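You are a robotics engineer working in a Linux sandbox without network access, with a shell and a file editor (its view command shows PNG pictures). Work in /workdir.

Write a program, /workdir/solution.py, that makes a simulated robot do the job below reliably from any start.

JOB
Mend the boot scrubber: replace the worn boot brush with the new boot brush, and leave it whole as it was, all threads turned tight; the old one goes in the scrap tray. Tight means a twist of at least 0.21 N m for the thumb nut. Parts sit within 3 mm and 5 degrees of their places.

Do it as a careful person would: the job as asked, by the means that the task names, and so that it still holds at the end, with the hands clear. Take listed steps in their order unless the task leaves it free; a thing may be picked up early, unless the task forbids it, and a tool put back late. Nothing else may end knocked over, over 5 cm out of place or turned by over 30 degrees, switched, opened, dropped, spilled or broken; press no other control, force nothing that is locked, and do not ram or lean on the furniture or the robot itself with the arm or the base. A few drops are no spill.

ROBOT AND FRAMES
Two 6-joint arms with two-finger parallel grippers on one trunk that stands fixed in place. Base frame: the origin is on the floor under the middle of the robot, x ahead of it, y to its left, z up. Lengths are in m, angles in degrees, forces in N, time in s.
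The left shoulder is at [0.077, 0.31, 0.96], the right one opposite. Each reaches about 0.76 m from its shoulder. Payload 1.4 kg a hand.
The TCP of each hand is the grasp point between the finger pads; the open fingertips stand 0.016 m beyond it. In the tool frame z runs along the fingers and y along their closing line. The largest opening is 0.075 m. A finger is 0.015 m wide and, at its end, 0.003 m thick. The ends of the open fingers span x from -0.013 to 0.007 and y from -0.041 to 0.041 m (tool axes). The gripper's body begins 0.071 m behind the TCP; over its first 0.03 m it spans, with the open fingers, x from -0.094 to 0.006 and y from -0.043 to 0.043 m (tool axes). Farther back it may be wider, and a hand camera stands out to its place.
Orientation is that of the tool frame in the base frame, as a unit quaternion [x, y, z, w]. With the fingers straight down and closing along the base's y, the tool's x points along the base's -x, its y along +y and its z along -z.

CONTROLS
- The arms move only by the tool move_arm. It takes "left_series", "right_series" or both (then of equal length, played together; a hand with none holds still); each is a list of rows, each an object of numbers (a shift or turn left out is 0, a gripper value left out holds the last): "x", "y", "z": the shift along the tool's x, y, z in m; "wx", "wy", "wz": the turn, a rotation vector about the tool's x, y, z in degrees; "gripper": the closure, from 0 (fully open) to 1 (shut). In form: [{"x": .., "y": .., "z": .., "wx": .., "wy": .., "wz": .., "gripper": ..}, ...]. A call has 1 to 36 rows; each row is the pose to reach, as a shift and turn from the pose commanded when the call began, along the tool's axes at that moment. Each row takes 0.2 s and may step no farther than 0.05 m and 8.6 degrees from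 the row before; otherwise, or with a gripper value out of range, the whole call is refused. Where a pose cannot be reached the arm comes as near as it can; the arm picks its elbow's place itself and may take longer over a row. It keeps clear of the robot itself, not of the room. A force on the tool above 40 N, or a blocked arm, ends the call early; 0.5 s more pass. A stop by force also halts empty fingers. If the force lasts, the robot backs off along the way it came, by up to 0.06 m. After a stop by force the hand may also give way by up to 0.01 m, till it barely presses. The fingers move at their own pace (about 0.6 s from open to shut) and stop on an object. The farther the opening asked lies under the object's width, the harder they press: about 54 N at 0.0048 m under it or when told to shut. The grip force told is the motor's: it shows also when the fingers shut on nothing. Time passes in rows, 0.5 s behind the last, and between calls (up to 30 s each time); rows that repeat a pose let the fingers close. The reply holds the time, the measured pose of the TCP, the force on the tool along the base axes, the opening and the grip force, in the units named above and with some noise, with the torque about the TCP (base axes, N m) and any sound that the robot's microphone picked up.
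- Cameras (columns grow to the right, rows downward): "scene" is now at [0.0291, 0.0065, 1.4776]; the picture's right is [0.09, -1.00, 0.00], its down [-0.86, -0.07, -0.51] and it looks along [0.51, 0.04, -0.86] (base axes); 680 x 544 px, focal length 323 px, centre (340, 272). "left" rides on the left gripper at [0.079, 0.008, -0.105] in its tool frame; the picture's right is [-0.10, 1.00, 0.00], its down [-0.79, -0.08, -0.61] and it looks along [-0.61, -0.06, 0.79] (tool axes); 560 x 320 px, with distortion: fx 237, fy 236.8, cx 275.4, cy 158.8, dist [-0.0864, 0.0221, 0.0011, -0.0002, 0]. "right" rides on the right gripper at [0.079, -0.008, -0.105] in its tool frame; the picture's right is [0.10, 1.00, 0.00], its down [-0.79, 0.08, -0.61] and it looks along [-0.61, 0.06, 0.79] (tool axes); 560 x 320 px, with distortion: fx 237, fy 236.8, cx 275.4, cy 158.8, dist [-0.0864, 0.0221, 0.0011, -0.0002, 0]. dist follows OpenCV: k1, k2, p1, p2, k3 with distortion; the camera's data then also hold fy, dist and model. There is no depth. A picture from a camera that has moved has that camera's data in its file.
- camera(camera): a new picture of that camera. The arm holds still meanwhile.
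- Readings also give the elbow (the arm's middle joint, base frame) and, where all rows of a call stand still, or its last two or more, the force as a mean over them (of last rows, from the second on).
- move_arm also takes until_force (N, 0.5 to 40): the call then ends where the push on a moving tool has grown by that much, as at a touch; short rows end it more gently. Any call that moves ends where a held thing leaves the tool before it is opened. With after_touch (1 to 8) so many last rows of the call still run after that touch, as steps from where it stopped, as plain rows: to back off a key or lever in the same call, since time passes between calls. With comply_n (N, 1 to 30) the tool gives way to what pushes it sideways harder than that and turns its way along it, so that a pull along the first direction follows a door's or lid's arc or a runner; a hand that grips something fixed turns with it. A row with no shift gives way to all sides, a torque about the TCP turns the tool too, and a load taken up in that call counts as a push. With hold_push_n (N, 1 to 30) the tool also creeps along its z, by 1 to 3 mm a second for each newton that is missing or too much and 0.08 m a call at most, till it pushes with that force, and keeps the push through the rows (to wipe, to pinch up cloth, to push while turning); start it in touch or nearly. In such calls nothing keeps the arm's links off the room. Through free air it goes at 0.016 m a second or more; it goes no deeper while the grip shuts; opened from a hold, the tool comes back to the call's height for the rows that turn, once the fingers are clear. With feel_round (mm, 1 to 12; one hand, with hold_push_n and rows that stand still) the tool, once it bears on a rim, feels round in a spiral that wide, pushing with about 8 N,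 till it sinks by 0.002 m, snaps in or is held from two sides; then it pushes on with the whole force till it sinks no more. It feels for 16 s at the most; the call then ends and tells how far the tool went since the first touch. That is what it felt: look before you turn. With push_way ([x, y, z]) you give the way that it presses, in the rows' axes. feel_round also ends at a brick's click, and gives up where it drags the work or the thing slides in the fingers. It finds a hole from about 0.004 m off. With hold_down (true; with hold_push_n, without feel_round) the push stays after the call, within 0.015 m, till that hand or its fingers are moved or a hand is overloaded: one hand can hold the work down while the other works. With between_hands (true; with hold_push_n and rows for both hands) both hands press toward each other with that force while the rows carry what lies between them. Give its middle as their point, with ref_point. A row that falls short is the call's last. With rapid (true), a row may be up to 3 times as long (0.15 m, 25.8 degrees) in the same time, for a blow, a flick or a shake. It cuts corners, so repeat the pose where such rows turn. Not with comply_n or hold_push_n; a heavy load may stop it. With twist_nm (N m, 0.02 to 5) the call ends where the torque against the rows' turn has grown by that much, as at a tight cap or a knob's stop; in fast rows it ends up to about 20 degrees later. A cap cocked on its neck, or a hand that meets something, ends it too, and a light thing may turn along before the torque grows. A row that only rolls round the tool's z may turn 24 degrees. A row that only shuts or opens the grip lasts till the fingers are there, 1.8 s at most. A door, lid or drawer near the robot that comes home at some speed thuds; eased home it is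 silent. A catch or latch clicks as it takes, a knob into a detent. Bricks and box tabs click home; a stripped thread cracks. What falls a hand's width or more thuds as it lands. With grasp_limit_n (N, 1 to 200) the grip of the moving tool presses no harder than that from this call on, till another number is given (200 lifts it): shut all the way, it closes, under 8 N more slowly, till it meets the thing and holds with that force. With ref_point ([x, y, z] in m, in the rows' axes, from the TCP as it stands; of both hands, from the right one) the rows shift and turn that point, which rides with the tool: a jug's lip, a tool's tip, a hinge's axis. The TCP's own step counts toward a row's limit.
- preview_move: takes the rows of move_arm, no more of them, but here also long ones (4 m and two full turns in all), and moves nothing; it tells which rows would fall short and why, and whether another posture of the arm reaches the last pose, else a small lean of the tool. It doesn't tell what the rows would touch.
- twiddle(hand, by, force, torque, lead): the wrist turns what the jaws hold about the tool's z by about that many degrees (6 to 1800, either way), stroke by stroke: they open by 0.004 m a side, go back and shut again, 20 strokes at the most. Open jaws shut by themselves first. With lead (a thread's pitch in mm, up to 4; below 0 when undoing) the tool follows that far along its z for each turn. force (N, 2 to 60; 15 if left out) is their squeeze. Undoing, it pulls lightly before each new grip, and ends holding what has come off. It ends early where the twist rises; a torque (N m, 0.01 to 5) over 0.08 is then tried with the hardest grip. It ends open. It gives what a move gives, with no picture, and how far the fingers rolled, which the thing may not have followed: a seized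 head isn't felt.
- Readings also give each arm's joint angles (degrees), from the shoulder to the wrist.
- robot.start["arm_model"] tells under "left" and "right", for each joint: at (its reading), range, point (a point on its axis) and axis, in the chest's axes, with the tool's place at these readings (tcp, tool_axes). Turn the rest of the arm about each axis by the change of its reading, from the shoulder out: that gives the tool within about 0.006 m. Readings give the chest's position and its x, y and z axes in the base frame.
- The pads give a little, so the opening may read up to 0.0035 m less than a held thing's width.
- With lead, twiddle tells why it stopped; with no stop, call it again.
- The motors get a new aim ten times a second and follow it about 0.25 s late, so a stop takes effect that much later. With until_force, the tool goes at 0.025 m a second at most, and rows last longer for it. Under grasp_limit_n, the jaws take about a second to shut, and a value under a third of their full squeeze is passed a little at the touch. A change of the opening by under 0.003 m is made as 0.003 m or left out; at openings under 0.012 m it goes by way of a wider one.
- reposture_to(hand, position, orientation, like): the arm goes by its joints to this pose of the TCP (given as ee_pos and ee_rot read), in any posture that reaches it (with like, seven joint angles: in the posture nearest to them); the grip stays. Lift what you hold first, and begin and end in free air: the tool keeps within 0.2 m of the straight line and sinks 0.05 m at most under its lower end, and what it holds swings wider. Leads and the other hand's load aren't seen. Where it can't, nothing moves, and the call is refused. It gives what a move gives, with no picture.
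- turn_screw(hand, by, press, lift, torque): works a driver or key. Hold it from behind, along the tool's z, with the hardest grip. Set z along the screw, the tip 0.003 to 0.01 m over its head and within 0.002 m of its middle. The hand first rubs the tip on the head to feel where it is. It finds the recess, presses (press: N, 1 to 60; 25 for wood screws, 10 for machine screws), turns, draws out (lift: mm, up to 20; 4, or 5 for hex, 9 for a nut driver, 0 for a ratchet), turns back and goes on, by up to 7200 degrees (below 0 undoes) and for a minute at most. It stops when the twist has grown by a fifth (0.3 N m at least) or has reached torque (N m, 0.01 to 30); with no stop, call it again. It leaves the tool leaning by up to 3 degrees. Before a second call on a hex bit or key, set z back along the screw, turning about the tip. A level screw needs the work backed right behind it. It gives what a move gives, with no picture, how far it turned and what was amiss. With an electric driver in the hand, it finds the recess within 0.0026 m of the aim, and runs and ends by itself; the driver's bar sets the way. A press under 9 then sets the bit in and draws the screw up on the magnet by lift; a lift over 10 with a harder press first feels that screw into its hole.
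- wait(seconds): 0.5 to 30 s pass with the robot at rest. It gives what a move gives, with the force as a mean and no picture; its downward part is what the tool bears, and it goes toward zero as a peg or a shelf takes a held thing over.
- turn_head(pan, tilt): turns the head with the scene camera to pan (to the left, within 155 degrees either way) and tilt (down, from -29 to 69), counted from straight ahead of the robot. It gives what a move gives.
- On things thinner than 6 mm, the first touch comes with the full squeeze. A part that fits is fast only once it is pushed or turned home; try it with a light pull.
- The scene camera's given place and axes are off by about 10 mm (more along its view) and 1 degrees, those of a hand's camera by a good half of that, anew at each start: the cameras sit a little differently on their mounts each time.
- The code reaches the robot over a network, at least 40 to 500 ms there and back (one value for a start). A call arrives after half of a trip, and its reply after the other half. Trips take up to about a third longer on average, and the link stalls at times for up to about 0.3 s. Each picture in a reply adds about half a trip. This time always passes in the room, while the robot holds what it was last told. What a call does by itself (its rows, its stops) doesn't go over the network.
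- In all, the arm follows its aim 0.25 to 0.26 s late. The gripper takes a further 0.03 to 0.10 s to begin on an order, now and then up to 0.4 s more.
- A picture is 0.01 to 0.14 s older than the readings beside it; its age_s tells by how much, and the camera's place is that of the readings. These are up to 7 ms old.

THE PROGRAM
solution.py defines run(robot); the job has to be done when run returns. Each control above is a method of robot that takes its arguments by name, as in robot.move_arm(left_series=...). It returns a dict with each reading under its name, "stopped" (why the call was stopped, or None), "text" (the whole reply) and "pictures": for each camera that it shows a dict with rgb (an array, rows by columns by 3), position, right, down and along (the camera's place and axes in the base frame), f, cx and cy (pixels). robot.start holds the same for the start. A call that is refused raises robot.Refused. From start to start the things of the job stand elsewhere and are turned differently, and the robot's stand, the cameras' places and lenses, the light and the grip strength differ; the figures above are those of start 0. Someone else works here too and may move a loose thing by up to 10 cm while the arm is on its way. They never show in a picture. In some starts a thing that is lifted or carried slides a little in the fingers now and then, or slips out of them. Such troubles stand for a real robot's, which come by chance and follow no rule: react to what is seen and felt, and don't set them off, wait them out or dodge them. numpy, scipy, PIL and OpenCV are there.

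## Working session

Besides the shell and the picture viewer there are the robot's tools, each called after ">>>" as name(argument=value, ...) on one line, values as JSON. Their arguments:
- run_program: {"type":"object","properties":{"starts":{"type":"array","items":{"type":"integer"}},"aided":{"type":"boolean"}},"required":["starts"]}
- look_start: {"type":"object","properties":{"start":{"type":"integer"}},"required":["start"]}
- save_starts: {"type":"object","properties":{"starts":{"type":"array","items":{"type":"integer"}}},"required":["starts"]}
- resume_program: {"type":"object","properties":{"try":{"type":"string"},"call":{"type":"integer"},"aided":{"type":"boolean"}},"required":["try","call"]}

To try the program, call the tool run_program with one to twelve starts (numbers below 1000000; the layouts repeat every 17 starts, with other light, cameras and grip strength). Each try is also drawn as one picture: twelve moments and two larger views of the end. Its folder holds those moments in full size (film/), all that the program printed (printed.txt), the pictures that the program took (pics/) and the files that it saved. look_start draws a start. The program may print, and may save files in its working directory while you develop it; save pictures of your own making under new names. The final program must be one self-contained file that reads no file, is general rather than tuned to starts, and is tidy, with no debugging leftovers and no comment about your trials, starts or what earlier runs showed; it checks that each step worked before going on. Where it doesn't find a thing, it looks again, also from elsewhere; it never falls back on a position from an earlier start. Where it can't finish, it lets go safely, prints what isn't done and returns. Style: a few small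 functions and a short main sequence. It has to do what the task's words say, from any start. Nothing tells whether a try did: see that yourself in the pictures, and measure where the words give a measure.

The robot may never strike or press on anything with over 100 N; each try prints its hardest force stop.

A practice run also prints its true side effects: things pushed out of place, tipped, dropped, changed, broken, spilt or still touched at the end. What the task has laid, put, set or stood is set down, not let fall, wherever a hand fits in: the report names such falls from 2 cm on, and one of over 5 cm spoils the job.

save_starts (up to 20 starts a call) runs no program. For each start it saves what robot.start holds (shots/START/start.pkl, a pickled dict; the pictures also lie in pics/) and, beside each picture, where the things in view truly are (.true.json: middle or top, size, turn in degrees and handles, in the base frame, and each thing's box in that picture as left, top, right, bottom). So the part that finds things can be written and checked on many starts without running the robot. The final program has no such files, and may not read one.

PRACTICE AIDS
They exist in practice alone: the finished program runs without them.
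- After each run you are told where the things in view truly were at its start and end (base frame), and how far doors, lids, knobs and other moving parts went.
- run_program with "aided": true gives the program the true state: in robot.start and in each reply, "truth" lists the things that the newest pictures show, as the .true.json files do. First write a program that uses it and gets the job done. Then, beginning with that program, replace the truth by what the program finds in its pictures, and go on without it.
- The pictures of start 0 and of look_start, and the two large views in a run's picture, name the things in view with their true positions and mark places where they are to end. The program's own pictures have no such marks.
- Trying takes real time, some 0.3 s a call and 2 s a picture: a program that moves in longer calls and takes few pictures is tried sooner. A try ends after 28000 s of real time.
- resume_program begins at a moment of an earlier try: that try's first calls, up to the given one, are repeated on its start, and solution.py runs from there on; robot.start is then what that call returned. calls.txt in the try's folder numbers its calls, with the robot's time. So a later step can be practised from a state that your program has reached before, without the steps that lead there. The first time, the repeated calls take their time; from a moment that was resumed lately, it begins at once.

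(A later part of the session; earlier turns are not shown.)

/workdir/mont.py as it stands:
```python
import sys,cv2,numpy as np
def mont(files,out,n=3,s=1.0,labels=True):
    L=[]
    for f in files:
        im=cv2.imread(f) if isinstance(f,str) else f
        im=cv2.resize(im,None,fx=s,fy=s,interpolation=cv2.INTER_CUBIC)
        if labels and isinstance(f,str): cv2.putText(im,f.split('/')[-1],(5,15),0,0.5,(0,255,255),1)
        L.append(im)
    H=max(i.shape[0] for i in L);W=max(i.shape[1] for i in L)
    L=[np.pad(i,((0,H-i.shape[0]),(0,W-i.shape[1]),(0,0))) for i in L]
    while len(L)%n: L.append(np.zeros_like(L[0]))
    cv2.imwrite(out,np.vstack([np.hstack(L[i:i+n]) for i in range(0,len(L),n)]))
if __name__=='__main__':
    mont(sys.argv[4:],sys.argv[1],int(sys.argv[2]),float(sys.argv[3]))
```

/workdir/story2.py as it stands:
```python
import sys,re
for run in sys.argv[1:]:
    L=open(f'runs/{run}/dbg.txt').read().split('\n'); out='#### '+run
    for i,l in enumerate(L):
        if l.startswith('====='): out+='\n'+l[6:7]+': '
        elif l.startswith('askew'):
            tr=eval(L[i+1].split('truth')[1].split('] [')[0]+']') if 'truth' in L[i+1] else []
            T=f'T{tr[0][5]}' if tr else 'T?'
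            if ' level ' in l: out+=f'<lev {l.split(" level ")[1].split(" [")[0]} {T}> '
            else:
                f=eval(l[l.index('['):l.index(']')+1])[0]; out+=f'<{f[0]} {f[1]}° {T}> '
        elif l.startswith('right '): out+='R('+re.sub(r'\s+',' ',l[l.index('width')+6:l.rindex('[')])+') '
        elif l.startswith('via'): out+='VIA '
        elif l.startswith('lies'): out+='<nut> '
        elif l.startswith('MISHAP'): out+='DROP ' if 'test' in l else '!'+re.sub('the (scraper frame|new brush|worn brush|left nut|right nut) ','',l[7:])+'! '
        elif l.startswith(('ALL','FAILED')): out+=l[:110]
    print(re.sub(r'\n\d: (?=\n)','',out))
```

>>> run_program(starts=[43,45,57,63,77,78,79,80], aided=true)

```text
start 43: the program ran to its end; ended at 916 s after 518 calls; force stops 0; side effects: none; picture: runs/041_start43/film.png
truly, at the start (base frame, m): scrubber base middle [0.423, -0.039, 0.819], turned -99.0 degrees; new boot brush middle [0.487, 0.305, 0.802], turned 71.0 degrees; scraper frame middle [0.423, -0.039, 0.828], turned -99.0 degrees; thumb nut middle [0.443, 0.084, 0.828], turned -99.0 degrees; thumb nut middle [0.403, -0.163, 0.828], turned -99.0 degrees; worn boot brush middle [0.423, -0.039, 0.818], turned -99.0 degrees; scrap top [0.44, -0.295, 0.784], turned -90.0 degrees; scrap tray middle [0.44, -0.295, 0.795], turned -90.0 degrees; right bench drawer middle [0.456, -0.237, 0.662], slid to 0.0 (shut 0.0, open 0.33); middle bench drawer middle [0.456, 0.27, 0.662], slid to 0.0 (shut 0.0, open 0.33); scrubber leaflet middle [0.678, -0.03, 0.913], turned -91.0 degrees
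truly, at the end (base frame, m): scrubber base middle [0.423, -0.039, 0.819], turned -99.0 degrees; new boot brush middle [0.422, -0.039, 0.821], turned -99.0 degrees; scraper frame middle [0.423, -0.04, 0.828], turned -99.0 degrees; thumb nut middle [0.374, 0.094, 0.807], turned -138.0 degrees; thumb nut middle [0.339, -0.152, 0.807], turned 179.0 degrees; worn boot brush middle [0.441, -0.296, 0.803], turned 0.0 degrees; scrap top [0.44, -0.295, 0.784], turned -90.0 degrees; scrap tray middle [0.44, -0.295, 0.795], turned -90.0 degrees; sole brush middle [0.6, -0.43, 0.797], turned -70.0 degrees
truly, parts that move: right bench drawer slides from 0 (shut) to 330 (open) mm: 0 at the start, 0 to 0 on the way, 0 at the end; middle bench drawer slides from 0 (shut) to 330 (open) mm: 0 at the start, 0 to 0 on the way, 0 at the end; left bench drawer slides from 0 (shut) to 330 (open) mm: 0 at the start, 0 to 0 on the way, 0 at the end; left small cupboard door turns from 0 (shut) to 112 (open) degrees: 0 at the start, 0 to 0 on the way, 0 at the end; right small cupboard door turns from 0 (shut) to 112 (open) degrees: 0 at the start, 0 to 0 on the way, 0 at the end
Trying again: dropped for the test.
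Trying again: dropped for the test.
Trying again: dropped for the test.
Trying again: the new brush has moved.
Trying again: dropped for the test.

start 45: the program ran to its end; ended at 1344 s after 508 calls; force stops 0; side effects: none; picture: runs/041_start45/film.png
truly, at the start (base frame, m): scrubber base middle [0.43, -0.014, 0.819], turned -86.0 degrees; new boot brush middle [0.472, 0.306, 0.802], turned 108.0 degrees; scraper frame middle [0.43, -0.014, 0.828], turned -86.0 degrees; thumb nut middle [0.422, 0.111, 0.828], turned -86.0 degrees; thumb nut middle [0.438, -0.138, 0.828], turned -86.0 degrees; worn boot brush middle [0.43, -0.014, 0.818], turned -86.0 degrees; scrap top [0.424, -0.345, 0.784], turned -97.0 degrees; scrap tray middle [0.424, -0.345, 0.795], turned -97.0 degrees; right bench drawer middle [0.456, -0.237, 0.662], slid to 0.0 (shut 0.0, open 0.33); middle bench drawer middle [0.456, 0.27, 0.662], slid to 0.0 (shut 0.0, open 0.33); scrubber leaflet middle [0.678, -0.008, 0.913], turned -92.0 degrees
truly, at the end (base frame, m): scrubber base middle [0.43, -0.014, 0.819], turned -86.0 degrees; new boot brush middle [0.461, 0.154, 0.832], turned 80.0 degrees; scraper frame middle [0.355, 0.388, 0.791], turned -90.0 degrees; thumb nut middle [0.352, 0.106, 0.807], turned -102.0 degrees; thumb nut middle [0.369, -0.142, 0.807], turned -163.0 degrees; worn boot brush middle [0.423, -0.347, 0.803], turned -7.0 degrees; scrap top [0.424, -0.345, 0.784], turned -97.0 degrees; scrap tray middle [0.424, -0.345, 0.795], turned -97.0 degrees; sole brush middle [0.6, -0.43, 0.797], turned -70.0 degrees; middle bench drawer middle [0.456, 0.27, 0.662], slid to 0.0 (shut 0.0, open 0.33)
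truly, parts that move: right bench drawer slides from 0 (shut) to 330 (open) mm: 0 at the start, 0 to 0 on the way, 0 at the end; middle bench drawer slides from 0 (shut) to 330 (open) mm: 0 at the start, 0 to 0 on the way, 0 at the end; left bench drawer slides from 0 (shut) to 330 (open) mm: 0 at the start, 0 to 0 on the way, 0 at the end; left small cupboard door turns from 0 (shut) to 112 (open) degrees: 0 at the start, 0 to 0 on the way, 0 at the end; right small cupboard door turns from 0 (shut) to 112 (open) degrees: 0 at the start, 0 to 0 on the way, 0 at the end
Trying again: dropped for the test.
Trying again: dropped for the test.
Trying again: dropped for the test.
Trying again: the new brush lies where no hand can grip it.
Trying again: the new brush lies where no hand can grip it.
Trying again: the new brush lies where no hand can grip it.
Trying again: the new brush lies where no hand can grip it.
Trying again: the new brush lies where no hand can grip it.
Trying again: the new brush lies where no hand can grip it.
Trying again: the new brush lies where no hand can grip it.
Trying again: the new brush lies where no hand can grip it.
Trying again: the new brush lies where no hand can grip it.
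FAILED fit the new brush the new brush is not in its place

start 57: the program ran to its end; ended at 1064 s after 594 calls; force stops 0; side effects: none; picture: runs/041_start57/film.png
truly, at the start (base frame, m): scrubber base middle [0.396, 0.043, 0.819], turned -97.0 degrees; new boot brush middle [0.345, 0.279, 0.802], turned -168.0 degrees; scraper frame middle [0.396, 0.043, 0.828], turned -97.0 degrees; thumb nut middle [0.411, 0.167, 0.828], turned -97.0 degrees; thumb nut middle [0.381, -0.081, 0.828], turned -97.0 degrees; worn boot brush middle [0.396, 0.043, 0.818], turned -97.0 degrees; scrap top [0.387, -0.246, 0.784], turned -89.0 degrees; scrap tray middle [0.387, -0.246, 0.795], turned -89.0 degrees; right bench drawer middle [0.406, -0.187, 0.662], slid to 0.0 (shut 0.0, open 0.33); middle bench drawer middle [0.406, 0.32, 0.662], slid to 0.0 (shut 0.0, open 0.33); scrubber leaflet middle [0.649, -0.012, 0.913], turned -89.0 degrees; olive duster middle [0.606, 0.434, 0.793], its own corners [[0.668, 0.496, 0.781], [0.549, 0.475, 0.782], [0.549, 0.405, 0.782], [0.67, 0.399, 0.782]], 36% lying open; school shoe middle [0.621, 0.575, 0.815], turned 4.0 degrees
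truly, at the end (base frame, m): scrubber base middle [0.396, 0.043, 0.819], turned -97.0 degrees; new boot brush middle [0.396, 0.042, 0.821], turned 83.0 degrees; scraper frame middle [0.396, 0.042, 0.828], turned -97.0 degrees; thumb nut middle [0.343, 0.175, 0.807], turned -113.0 degrees; thumb nut middle [0.314, -0.073, 0.807], turned -179.0 degrees; worn boot brush middle [0.388, -0.246, 0.803], turned -179.0 degrees; scrap top [0.387, -0.246, 0.784], turned -89.0 degrees; scrap tray middle [0.387, -0.246, 0.795], turned -89.0 degrees; sole brush middle [0.55, -0.38, 0.797], turned -70.0 degrees; middle bench drawer middle [0.406, 0.32, 0.662], slid to 0.0 (shut 0.0, open 0.33); olive duster middle [0.606, 0.434, 0.793], its own corners [[0.668, 0.496, 0.781], [0.549, 0.475, 0.782], [0.549, 0.405, 0.782], [0.67, 0.399, 0.782]], 36% lying open; school shoe middle [0.621, 0.575, 0.815], turned 4.0 degrees
truly, parts that move: right bench drawer slides from 0 (shut) to 330 (open) mm: 0 at the start, 0 to 0 on the way, 0 at the end; middle bench drawer slides from 0 (shut) to 330 (open) mm: 0 at the start, 0 to 0 on the way, 0 at the end; left small cupboard door turns from 0 (shut) to 112 (open) degrees: 0 at the start, 0 to 0 on the way, 0 at the end; left bench drawer slides from 0 (shut) to 330 (open) mm: 0 at the start, 0 to 0 on the way, 0 at the end; right small cupboard door turns from 0 (shut) to 112 (open) degrees: 0 at the start, 0 to 0 on the way, 0 at the end
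Trying again: dropped for the test.
Trying again: dropped for the test.
Trying again: the worn brush is not in the fingers.
Trying again: dropped for the test.
Trying again: the scraper frame has moved.
Trying again: dropped for the test.

start 63: the program ran to its end; ended at 966 s after 505 calls; force stops 0; side effects: none; picture: runs/041_start63/film.png
truly, at the start (base frame, m): scrubber base middle [0.438, 0.026, 0.819], turned -99.0 degrees; new boot brush middle [0.456, 0.346, 0.802], turned 14.0 degrees; scraper frame middle [0.438, 0.026, 0.828], turned -99.0 degrees; thumb nut middle [0.458, 0.149, 0.828], turned -99.0 degrees; thumb nut middle [0.417, -0.097, 0.828], turned -99.0 degrees; worn boot brush middle [0.438, 0.026, 0.818], turned -99.0 degrees; scrap top [0.425, -0.279, 0.784], turned -92.0 degrees; scrap tray middle [0.425, -0.279, 0.795], turned -92.0 degrees; right bench drawer middle [0.456, -0.187, 0.662], slid to 0.0 (shut 0.0, open 0.33); middle bench drawer middle [0.456, 0.32, 0.662], slid to 0.0 (shut 0.0, open 0.33); scrubber leaflet middle [0.692, -0.004, 0.913], turned -91.0 degrees
truly, at the end (base frame, m): scrubber base middle [0.438, 0.026, 0.819], turned -99.0 degrees; new boot brush middle [0.438, 0.025, 0.821], turned 81.0 degrees; scraper frame middle [0.438, 0.026, 0.828], turned -99.0 degrees; thumb nut middle [0.381, 0.161, 0.807], turned -143.0 degrees; thumb nut middle [0.347, -0.087, 0.807], turned -161.0 degrees; worn boot brush middle [0.429, -0.28, 0.803], turned 178.0 degrees; scrap top [0.425, -0.279, 0.784], turned -92.0 degrees; scrap tray middle [0.425, -0.279, 0.795], turned -92.0 degrees; sole brush middle [0.6, -0.38, 0.797], turned -70.0 degrees; middle bench drawer middle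 [0.456, 0.32, 0.662], slid to 0.0 (shut 0.0, open 0.33); olive duster middle [0.656, 0.434, 0.793], its own corners [[0.718, 0.496, 0.781], [0.599, 0.475, 0.782], [0.599, 0.405, 0.782], [0.72, 0.399, 0.782]], 36% lying open
truly, parts that move: right bench drawer slides from 0 (shut) to 330 (open) mm: 0 at the start, 0 to 0 on the way, 0 at the end; middle bench drawer slides from 0 (shut) to 330 (open) mm: 0 at the start, 0 to 0 on the way, 0 at the end; left small cupboard door turns from 0 (shut) to 112 (open) degrees: 0 at the start, 0 to 0 on the way, 0 at the end; right small cupboard door turns from 0 (shut) to 112 (open) degrees: 0 at the start, 0 to 0 on the way, 0 at the end; left bench drawer slides from 0 (shut) to 330 (open) mm: 0 at the start, 0 to 0 on the way, 0 at the end
Trying again: dropped for the test.
Trying again: dropped for the test.
Trying again: dropped for the test.
Trying again: the left hand met something.
Trying again: dropped for the test.

start 77: the program ran to its end; ended at 684 s after 251 calls; force stops 0; side effects: none; picture: runs/041_start77/film.png
truly, at the start (base frame, m): scrubber base middle [0.423, -0.039, 0.819], turned -99.0 degrees; new boot brush middle [0.487, 0.305, 0.802], turned 71.0 degrees; scraper frame middle [0.423, -0.039, 0.828], turned -99.0 degrees; thumb nut middle [0.443, 0.084, 0.828], turned -99.0 degrees; thumb nut middle [0.403, -0.163, 0.828], turned -99.0 degrees; worn boot brush middle [0.423, -0.039, 0.818], turned -99.0 degrees; scrap top [0.44, -0.295, 0.784], turned -90.0 degrees; scrap tray middle [0.44, -0.295, 0.795], turned -90.0 degrees; right bench drawer middle [0.456, -0.237, 0.662], slid to 0.0 (shut 0.0, open 0.33); scrubber leaflet middle [0.678, -0.03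, 0.913], turned -91.0 degrees; middle bench drawer middle [0.456, 0.27, 0.662], slid to 0.0 (shut 0.0, open 0.33); olive duster middle [0.656, 0.384, 0.793], its own corners [[0.718, 0.446, 0.781], [0.599, 0.425, 0.782], [0.599, 0.354, 0.782], [0.72, 0.348, 0.782]], 36% lying open
truly, at the end (base frame, m): scrubber base middle [0.423, -0.039, 0.819], turned -99.0 degrees; new boot brush middle [0.487, 0.305, 0.802], turned 71.0 degrees; scraper frame middle [0.423, -0.039, 0.828], turned -99.0 degrees; thumb nut middle [0.393, 0.044, 0.811], turned 88.0 degrees; thumb nut middle [0.403, -0.163, 0.828], turned -99.0 degrees; worn boot brush middle [0.423, -0.039, 0.818], turned -99.0 degrees; scrap top [0.44, -0.295, 0.784], turned -90.0 degrees; scrap tray middle [0.44, -0.295, 0.795], turned -90.0 degrees; sole brush middle [0.6, -0.43, 0.797], turned -70.0 degrees
truly, parts that move: right bench drawer slides from 0 (shut) to 330 (open) mm: 0 at the start, 0 to 0 on the way, 0 at the end; middle bench drawer slides from 0 (shut) to 330 (open) mm: 0 at the start, 0 to 0 on the way, 0 at the end; left bench drawer slides from 0 (shut) to 330 (open) mm: 0 at the start, 0 to 0 on the way, 0 at the end; left small cupboard door turns from 0 (shut) to 112 (open) degrees: 0 at the start, 0 to 0 on the way, 0 at the end; right small cupboard door turns from 0 (shut) to 112 (open) degrees: 0 at the start, 0 to 0 on the way, 0 at the end
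Trying again: the left nut is not in the fingers.
Trying again: there is no room to right the left nut.
Trying again: there is no room to right the left nut.
Trying again: there is no room to right the left nut.
Trying again: there is no room to right the left nut.
Trying again: there is no room to right the left nut.
Trying again: there is no room to right the left nut.
Trying again: there is no room to right the left nut.
Trying again: there is no room to right the left nut.
Trying again: there is no room to right the left nut.
FAILED take off the left nut the left nut is not in its place

start 78: the program ran to its end; ended at 885 s after 509 calls; force stops 0; side effects: none; picture: runs/041_start78/film.png
truly, at the start (base frame, m): scrubber base middle [0.368, 0.094, 0.819], turned -93.0 degrees; new boot brush middle [0.36, 0.354, 0.802], turned 12.0 degrees; scraper frame middle [0.368, 0.094, 0.828], turned -93.0 degrees; thumb nut middle [0.375, 0.218, 0.828], turned -93.0 degrees; thumb nut middle [0.361, -0.031, 0.828], turned -93.0 degrees; worn boot brush middle [0.368, 0.094, 0.818], turned -93.0 degrees; scrap top [0.365, -0.188, 0.784], turned -93.0 degrees; scrap tray middle [0.365, -0.188, 0.795], turned -93.0 degrees; middle bench drawer middle [0.406, 0.32, 0.662], slid to 0.0 (shut 0.0, open 0.33); scrubber leaflet middle [0.634, 0.021, 0.913], turned -92.0 degrees; right bench drawer middle [0.406, -0.187, 0.662], slid to 0.0 (shut 0.0, open 0.33); olive duster middle [0.606, 0.434, 0.793], its own corners [[0.668, 0.496, 0.781], [0.55, 0.475, 0.782], [0.549, 0.404, 0.782], [0.67, 0.398, 0.782]], 36% lying open
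truly, at the end (base frame, m): scrubber base middle [0.368, 0.094, 0.819], turned -93.0 degrees; new boot brush middle [0.368, 0.093, 0.821], turned -93.0 degrees; scraper frame middle [0.369, 0.093, 0.828], turned -93.0 degrees; thumb nut middle [0.306, 0.222, 0.807], turned -108.0 degrees; thumb nut middle [0.291, -0.026, 0.807], turned -14.0 degrees; worn boot brush middle [0.374, -0.189, 0.803], turned 177.0 degrees; scrap top [0.365, -0.188, 0.784], turned -93.0 degrees; scrap tray middle [0.365, -0.188, 0.795], turned -93.0 degrees; sole brush middle [0.55, -0.38, 0.797], turned -70.0 degrees; middle bench drawer middle [0.406, 0.32, 0.662], slid to 0.0 (shut 0.0, open 0.33); olive duster middle [0.606, 0.434, 0.793], its own corners [[0.668, 0.496, 0.781], [0.55, 0.475, 0.782], [0.549, 0.404, 0.782], [0.67, 0.398, 0.782]], 36% lying open; school shoe middle [0.621, 0.575, 0.815], turned 4.0 degrees
truly, parts that move: middle bench drawer slides from 0 (shut) to 330 (open) mm: 0 at the start, 0 to 0 on the way, 0 at the end; right bench drawer slides from 0 (shut) to 330 (open) mm: 0 at the start, 0 to 0 on the way, 0 at the end; left small cupboard door turns from 0 (shut) to 112 (open) degrees: 0 at the start, 0 to 0 on the way, 0 at the end; right small cupboard door turns from 0 (shut) to 112 (open) degrees: 0 at the start, 0 to 0 on the way, 0 at the end; left bench drawer slides from 0 (shut) to 330 (open) mm: 0 at the start, 0 to 0 on the way, 0 at the end
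Trying again: dropped for the test.
Trying again: dropped for the test.
Trying again: dropped for the test.
Trying again: dropped for the test.

start 79: the program ran to its end; ended at 1866 s after 901 calls; force stops 0; side effects: none; picture: runs/041_start79/film.png
truly, at the start (base frame, m): scrubber base middle [0.43, -0.014, 0.819], turned -86.0 degrees; new boot brush middle [0.472, 0.306, 0.802], turned 108.0 degrees; scraper frame middle [0.43, -0.014, 0.828], turned -86.0 degrees; thumb nut middle [0.422, 0.111, 0.828], turned -86.0 degrees; thumb nut middle [0.438, -0.138, 0.828], turned -86.0 degrees; worn boot brush middle [0.43, -0.014, 0.818], turned -86.0 degrees; scrap top [0.424, -0.345, 0.784], turned -97.0 degrees; scrap tray middle [0.424, -0.345, 0.795], turned -97.0 degrees; middle bench drawer middle [0.456, 0.27, 0.662], slid to 0.0 (shut 0.0, open 0.33); right bench drawer middle [0.456, -0.237, 0.662], slid to 0.0 (shut 0.0, open 0.33); scrubber leaflet middle [0.678, -0.008, 0.913], turned -92.0 degrees
truly, at the end (base frame, m): scrubber base middle [0.361, 0.553, 0.819], turned -92.0 degrees; new boot brush middle [0.36, 0.553, 0.821], turned 88.0 degrees; scraper frame middle [0.361, 0.553, 0.828], turned 88.0 degrees; thumb nut middle [0.286, 0.677, 0.807], turned -131.0 degrees; thumb nut middle [0.281, 0.43, 0.807], turned -151.0 degrees; worn boot brush middle [0.422, -0.345, 0.803], turned -7.0 degrees; scrap top [0.424, -0.345, 0.784], turned -97.0 degrees; scrap tray middle [0.424, -0.345, 0.795], turned -97.0 degrees; sole brush middle [0.6, -0.43, 0.797], turned -70.0 degrees; middle bench drawer middle [0.456, 0.27, 0.662], slid to 0.0 (shut 0.0, open 0.33)
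truly, parts that move: middle bench drawer slides from 0 (shut) to 330 (open) mm: 0 at the start, 0 to 0 on the way, 0 at the end; right bench drawer slides from 0 (shut) to 330 (open) mm: 0 at the start, 0 to 0 on the way, 0 at the end; left bench drawer slides from 0 (shut) to 330 (open) mm: 0 at the start, 0 to 0 on the way, 0 at the end; left small cupboard door turns from 0 (shut) to 112 (open) degrees: 0 at the start, 0 to 0 on the way, 0 at the end; right small cupboard door turns from 0 (shut) to 112 (open) degrees: 0 at the start, 0 to 0 on the way, 0 at the end
Trying again: dropped for the test.
Trying again: the scraper frame is not in the fingers.
Trying again: dropped for the test.
Trying again: dropped for the test.
Trying again: the new brush is not in the fingers.
Trying again: dropped for the test.
Trying again: the scraper frame is not in the fingers.
Trying again: the scraper frame is not in the fingers.
Trying again: the scraper frame met something.
Trying again: the scraper frame met something.
Trying again: the scraper frame is not in the fingers.

start 80: the program ran to its end; ended at 1079 s after 578 calls; force stops 0; side effects: none; picture: runs/041_start80/film.png
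truly, at the start (base frame, m): scrubber base middle [0.438, 0.026, 0.819], turned -99.0 degrees; new boot brush middle [0.456, 0.346, 0.802], turned 14.0 degrees; scraper frame middle [0.438, 0.026, 0.828], turned -99.0 degrees; thumb nut middle [0.458, 0.149, 0.828], turned -99.0 degrees; thumb nut middle [0.417, -0.097, 0.828], turned -99.0 degrees; worn boot brush middle [0.438, 0.026, 0.818], turned -99.0 degrees; scrap top [0.425, -0.279, 0.784], turned -92.0 degrees; scrap tray middle [0.425, -0.279, 0.795], turned -92.0 degrees; right bench drawer middle [0.456, -0.187, 0.662], slid to 0.0 (shut 0.0, open 0.33)
truly, at the end (base frame, m): scrubber base middle [0.437, 0.026, 0.819], turned -99.0 degrees; new boot brush middle [0.437, 0.026, 0.821], turned -99.0 degrees; scraper frame middle [0.438, 0.025, 0.828], turned -99.0 degrees; thumb nut middle [0.387, 0.163, 0.807], turned -132.0 degrees; thumb nut middle [0.35, -0.087, 0.807], turned 170.0 degrees; worn boot brush middle [0.429, -0.282, 0.803], turned 178.0 degrees; scrap top [0.425, -0.279, 0.784], turned -92.0 degrees; scrap tray middle [0.425, -0.279, 0.795], turned -92.0 degrees; sole brush middle [0.6, -0.38, 0.797], turned -70.0 degrees; middle bench drawer middle [0.456, 0.32, 0.662], slid to 0.0 (shut 0.0, open 0.33); olive duster middle [0.656, 0.434, 0.793], its own corners [[0.718, 0.496, 0.781], [0.599, 0.475, 0.782], [0.599, 0.405, 0.782], [0.72, 0.399, 0.782]], 36% lying open
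truly, parts that move: right bench drawer slides from 0 (shut) to 330 (open) mm: 0 at the start, 0 to 0 on the way, 0 at the end; middle bench drawer slides from 0 (shut) to 330 (open) mm: 0 at the start, 0 to 0 on the way, 0 at the end; left small cupboard door turns from 0 (shut) to 112 (open) degrees: 0 at the start, 0 to 0 on the way, 0 at the end; right small cupboard door turns from 0 (shut) to 112 (open) degrees: 0 at the start, 0 to 0 on the way, 0 at the end; left bench drawer slides from 0 (shut) to 330 (open) mm: 0 at the start, 0 to 0 on the way, 0 at the end
Trying again: dropped for the test.
Trying again: dropped for the test.
Trying again: the worn brush has moved.
Trying again: dropped for the test.
Trying again: dropped for the test.
```

```bash
cd /workdir; python story2.py 041_start{45,77,79,43,57,63}; awk '/===== 6/{f=1} f' runs/041_start79/dbg.txt | grep -v "^look\|^cand\|^  t[0-9]" | cut -c1-250 | tail -75
```

```text
#### 041_start45
3: DROP <1.13 48° T48> R(0.003 [-78.4 12. 15. ] roll 0 slants 38 10 margin 1 ) <lev 0.99 1 T0> 
4: DROP <1.2 36° T37> R(0.036 [-30. 0. 29.] roll 0 slants 36 0 margin 1 ) <0.97 2° T0> VIA 
5: DROP <0.81 38° T39> !lies where no hand can grip it! <0.78 38° T39> !lies where no hand can grip it! <0.79 38° T39> !lies where no hand can grip it! <0.81 38° T39> !lies where no hand can grip it! <0.77 36° T39> !lies where no hand can grip it! <0.78 38° T39> !lies where no hand can grip it! <0.77 37° T39> !lies where no hand can grip it! <0.8 37° T39> !lies where no hand can grip it! <0.79 38° T39> !lies where no hand can grip it! FAILED 5 fit the new brush Failed('the new brush is not in its place') Traceback (most recent call last):
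#### 041_start77
1: !is not in the fingers! <nut> !there is no room to right the left nut! <nut> !there is no room to right the left nut! <nut> !there is no room to right the left nut! <nut> !there is no room to right the left nut! <nut> !there is no room to right the left nut! <nut> !there is no room to right the left nut! <nut> !there is no room to right the left nut! <nut> !there is no room to right the left nut! <nut> !there is no room to right the left nut! FAILED 1 take off the left nut Failed('the left nut is not in its place') Traceback (most recent call last):
#### 041_start79
3: DROP <1.24 41° T42> R(0.003 [78.4 12. 15. ] roll 0 slants 31 10 margin 1 ) <lev 0.97 1 T0> !is not in the fingers! <lev 0.98 1 T0> 
4: DROP <1.0 83° T83> R(0.039 [-55. 0. 19.5] roll -35 slants 7 55 margin 1 ) <lev 0.98 0 T0> VIA 
5: DROP <0.97 107° T108> R(0.043 [ 0. 0. 21.5] roll -35 slants 28 57 margin -6 ) <lev 1.0 1 T0> !is not in the fingers! <lev 1.0 1 T0> 
6: VIA DROP <1.37 17° T17> R(0.003 [-78.4 0. 15. ] roll 0 slants 17 0 margin 1 ) <lev 0.99 0 T0> !is not in the fingers! <lev 0.99 0 T0> !is not in the fingers! <0.39 87° T14> <0.39 63° T14> <1.1 16° T14> R(0.003 [ 78.4 -12. 15. ] roll 0 slants 24 40 margin -6 ) !met something! <0.31 39° T17> <0.18 15° T17> <1.07 17° T17> R(0.003 [-78.4 -12. 15. ] roll 0 slants 13 30 margin 1 ) !met something! <0.28 151° T49> <0.38 123° T49> <0.77 49° T49> R(0.003 [-78.4 -12. 15. ] roll -35 slants 41 55 margin 1 ) <lev 0.99 1 T0> VIA !is not in the fingers! <lev 0.99 0 T0> ALL DONE
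#### 041_start43
3: DROP <0.95 40° T40> R(0.003 [-78.4 12. 15. ] roll 0 slants 7 40 margin 1 ) <lev 0.99 1 T0> 
4: DROP <1.3 2° T2> 
5: DROP <1.15 38° T38> R(0.036 [-55. 0. 33.] roll 0 slants 38 0 margin 1 ) <lev 0.98 0 T0> !has moved! <lev 0.99 1 T0> 
6: DROP <0.87 13° T11> R(0.003 [-78.4 -12. 15. ] roll 0 slants 13 0 margin 1 ) <lev 0.96 2 T0> ALL DONE
#### 041_start57
3: DROP <1.24 10° T10> R(0.003 [-78.4 12. 15. ] roll 0 slants 2 10 margin 1 ) <lev 0.99 1 T0> 
4: DROP <1.01 14° T15> R(0.036 [ 0. 0. 29.] roll 0 slants 15 10 margin 1 ) <lev 0.98 1 T0> !is not in the fingers! <lev 0.96 0 T0> 
5: DROP <1.13 14° T14> R(0.036 [-30. 0. 33.] roll 0 slants 16 10 margin 1 ) <lev 0.99 2 T0> 
6: !has moved! <lev 0.98 1 T0> DROP <0.96 58° T57> R(0.003 [78.4 12. 15. ] roll 0 slants 38 20 margin 1 ) <lev 0.98 1 T0> ALL DONE
#### 041_start63
3: DROP <1.17 48° T48> R(0.003 [78.4 12. 15. ] roll 0 slants 28 20 margin 1 ) <lev 0.99 2 T0> 
4: DROP <1.19 6° T5> 
5: DROP <1.1 22° T24> R(0.036 [ 0. 0. 33.] roll 0 slants 22 0 margin 1 ) !the left hand met something! <1.17 23° T24> R(0.036 [-30. 0. 33.] roll 0 slants 23 0 margin 1 ) <lev 0.97 1 T0> 
6: DROP <1.12 41° T42> R(0.003 [-78.4 0. 15. ] roll 0 slants 21 20 margin 1 ) <lev 0.99 1 T0> ALL DONE
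right scraper frame left width 0.003 [ 78.4 -12.   15. ] roll 0 slants 24 40 margin -6 [405. 328. 780.]
trail scraper frame 51.3
MISHAP the scraper frame met something
    truth 729 ('scrubber ', 430, -14, 819, -86.0, 0) ('new boot ', 429, -14, 821, 94.0, 0) ('scraper f', 479, -9, 831, -86.0, 15) ('thumb nut', 354, 105, 807, -126.0, 0) ('thumb nut', 369, -144, 807, -145.0, 0) ('worn boot', 422, -345, 803, -7.0, 0) 
trail scraper frame 24.3
trail scraper frame 43.1
lower -5.0 [-3.83 -0.73 -3.54]
lower -10.0 [-4.37 -1.18 -7.07]
lower -15.0 [ -5.23  -1.71 -11.07]
lower -20.0 [ -4.98  -2.02 -16.05]
lower -25.0 [ -4.06  -2.19 -20.68]
lower -30.0 [ -2.94  -2.79 -25.85]
lower -35.0 [ -4.21  -3.4  -28.46]
lower -40.0 [  1.48  -0.19 -30.52]
askew scraper frame [(0.31, 39), (0.3, 139), (0.26, 13)] [641.81 181.   806.32] [ -38.88   -1.16 -124.47]
    truth [('scraper f', 369, 324, 820, -117.0, 17)] [('scrubber ', 314, 340, 819, -115.0, 1)]
askew scraper frame [(0.18, 15), (0.18, 130), (0.18, 167)] [274.17 120.31 814.16] [ -15.02   -0.22 -114.17]
    truth [('scraper f', 369, 324, 820, -116.0, 17)] [('scrubber ', 314, 340, 819, -115.0, 1)]
askew scraper frame [(1.07, 17), (1.07, 17), (1.07, 17)] [356.83 329.66 805.83] [ -17.02    1.49 -116.28]
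    truth [('scraper f', 369, 324, 820, -116.0, 17)] [('scrubber ', 314, 340, 819, -115.0, 1)]
right scraper frame left width 0.003 [-78.4 -12.   15. ] roll 0 slants 13 30 margin 1 [477. 310. 780.]
trail scraper frame 26.8
MISHAP the scraper frame met something
    truth 777 ('scrubber ', 305, 340, 824, -115.0, 13) ('new boot ', 304, 340, 826, 65.0, 13) ('scraper f', 357, 325, 859, -117.0, 24) ('thumb nut', 293, 485, 809, -154.0, 13) ('thumb nut', 194, 257, 786, -174.0, 13) ('worn boot', 422, -345, 803, -7.
trail scraper frame 6.5
trail scraper frame 36.1
askew scraper frame [(0.28, 151), (0.27, 171), (0.24, 156)] [111.7  354.15 833.01] [154.92 -14.09 -83.92]
    truth [('scraper f', 408, 664, 829, -91.0, 49)] [('scrubber ', 361, 553, 819, -92.0, 0)]
askew scraper frame [(0.38, 123), (0.38, 148), (0.37, 105)] [ 93.65 251.84 827.97] [123.39 -10.49 -80.3 ]
    truth [('scraper f', 408, 664, 829, -91.0, 49)] [('scrubber ', 361, 553, 819, -92.0, 0)]
askew scraper frame [(0.77, 49), (0.77, 49), (0.77, 49)] [388.39 669.54 822.64] [-49.48   1.63 -90.84]
    truth [('scraper f', 408, 664, 829, -91.0, 49)] [('scrubber ', 361, 553, 819, -92.0, 0)]
right scraper frame left width 0.003 [-78.4 -12.   15. ] roll -35 slants 41 55 margin 1 [432.   274.   797.21]
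settle 2 3.6
settle 3 5.6
trail scraper frame 20.6
trail scraper frame 18.0
settle 2 4.2
lower 10.1 [ 1.05 -1.42 11.57]
lower 5.1 [0.25 0.24 4.79]
lower 0.1 [ 0.74 -0.7   0.03]
lower -4.9 [ 1.22  0.47 -2.16]
lower -9.9 [ 2.69  0.65 -3.04]
lower -14.9 [ 5.77  2.78 -3.68]
askew scraper frame level 0.99 1 [433.88 268.59 776.6 ]
    truth [('scraper f', 443, 264, 791, -32.0, 0)] [('scrubber ', 361, 553, 819, -92.0, 0)]
plan scraper frame left 25 0.0 51.04667463601558 47.70643917782502
plan scraper frame left 25 -0.012 -27.465089034877423 52.52082668211824
via [432. 265. 780.]
plan scraper frame left 25 -0.012 -27.465089034877423 52.52082668211824
MISHAP the scraper frame is not in the fingers
    truth 851 ('scrubber ', 361, 553, 819, -92.0, 0) ('new boot ', 360, 553, 821, 88.0, 0) ('scraper f', 426, 262, 791, -28.0, 0) ('thumb nut', 286, 677, 807, -131.0, 0) ('thumb nut', 281, 430, 807, -151.0, 0) ('worn boot', 422, -345, 803, -7.0, 0) (
askew scraper frame level 0.99 0 [419.59 266.89 778.36]
    truth [('scraper f', 426, 262, 791, -28.0, 0)] [('scrubber ', 361, 553, 819, -92.0, 0)]
plan scraper frame left 5 -0.012 -23.381437125529175 47.814897494188244
plan scraper frame left 5 -0.012 -23.381437125529175 47.814897494188244
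settle 2 2.3
trail scraper frame 7.6
trail scraper frame 1.5
settle 2 2.6
aligned [ 0.33  0.13 30.57]
    truth 886 ('scrubber ', 361, 553, 819, -92.0, 0) ('new boot ', 360, 553, 821, 88.0, 0) ('scraper f', 361, 553, 857, 88.0, 1) ('thumb nut', 286, 677, 807, -131.0, 0) ('thumb nut', 281, 430, 807, -151.0, 0) ('worn boot', 422, -345, 803, -7.0, 0) ('
lower 25.6 [ 1.9   1.54 28.61]
lower 20.6 [ 1.96  0.71 22.46]
lower 15.6 [-0.25  1.31 17.02]
lower 10.6 [ 0.8   0.43 12.26]
lower 5.6 [-0.22  1.86  7.09]
lower 0.6 [0.74 0.37 2.99]
lower -4.4 [0.14 1.23 1.28]
lower -9.4 [0.73 0.36 0.99]
circled [-0.74  1.09  1.44]
put scraper frame True 2.7
    truth 900 ('scrubber ', 361, 553, 819, -92.0, 0) ('new boot ', 360, 553, 821, 88.0, 0) ('scraper f', 361, 553, 828, 88.0, 0) ('thumb nut', 286, 677, 807, -131.0, 0) ('thumb nut', 281, 430, 807, -151.0, 0) ('worn boot', 422, -345, 803, -7.0, 0) ('
== saved 6 call 900
ALL DONE
```

```bash
cd /workdir && grep -m3 -A1 "^lies" runs/041_start77/dbg.txt | cut -c1-220; grep -B12 -m1 "^MISHAP" runs/041_start77/dbg.txt | cut -c1-150; for f in runs/0{2,3,4}*/printed.txt; do n=$(grep -c "nut is not in the fingers" $f); [ $n -gt 0 ] && echo -n "$(basename $(dirname $f)):$n "; done; echo; ls -d runs/0{2,3,4}* | wc -l; n=$(grep -m1 -B1 "^lies" runs/041_start77/dbg.txt | grep -o "fit ([0-9]*" | cut -c6-); python mont.py tmp/m.png 3 0.5 runs/041_start77/fits/$(printf %03d $((n-2))).jpg runs/041_start77/fits/$(printf %03d $((n-1))).jpg runs/041_start77/fits/$(printf %03d $n).jpg
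```

```text
lies [(0.85, 47, 131), (0.85, 47, 152), (0.8, 47, 165), (0.67, 90, 0), (0.61, 47, -143)] [388.71  32.39 798.31]
    truth [('thumb nut', 393, 44, 811, 88.0, 47), ('thumb nut', 403, -163, 828, -99.0, 0)]
--
lies [(0.83, 47, 152), (0.81, 47, 132), (0.76, 47, 177), (0.68, 90, -1), (0.62, 47, -165)] [389.25  32.17 797.97]
    truth [('thumb nut', 393, 44, 811, 88.0, 47), ('thumb nut', 403, -163, 828, -99.0, 0)]
--
lies [(0.87, 47, 152), (0.81, 47, 132), (0.74, 47, 175), (0.67, 90, -3), (0.61, 47, 96)] [389.61  32.21 797.99]
    truth [('thumb nut', 393, 44, 811, 88.0, 47), ('thumb nut', 403, -163, 828, -99.0, 0)]
pull 0.5173044612098998
  t177.1 l n 1 [439.35  67.93 845.1 ] F [-1.3 -0.2 -2.7] Tz -0.01 w 31.7 g 54.6 
  t178.0 l n 1 [439.78  68.53 851.22] F [ 1.7 -1.5 -1.1] Tz 0.01 w 49.0 g 0.1 
  t181.2 l n 13 [443.69  73.58 846.39] F [ 3.2 -2.   0.5] Tz 0.05 w 49.0 g 0.1 {'rapid': True}
  t182.7 l n 1 [443.98  73.37 846.52] F [ 4.1 -2.3  1.1] Tz 0.02 w 29.9 g 55.0 
  t185.6 l n 12 [439.93  67.42 849.3 ] F [ 0.6 -0.9 -1.1] Tz -0.05 w 29.5 g 54.8 {'rapid': True}
  t186.4 l n 1 [439.49  68.85 853.4 ] F [-1.   0.7 -2.5] Tz -0.07 w 29.5 g 55.4 
pull 6.882697435508511
  t187.4 l n 2 [435.97  71.19 860.63] F [ 0.1  0.3 -2.7] Tz -0.02 w 29.5 g 55.3 
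trail left nut 6.5
look left nut 0.81 [ 1.9  -0.09  0.24  0.01 -0.04  0.  ] fit (78, 37)
  t190.3 l n 19 [397.39  77.22 868.59] F [ 3.4 -1.   0.9] Tz -0.05 w 0.0 g 40.5  stopped in row 11 (left hand): the held thing left the tool; the comm
MISHAP the left nut is not in the fingers
035_start1:2 037_start3:1 040_start55:2 041_start77:1 
110
```

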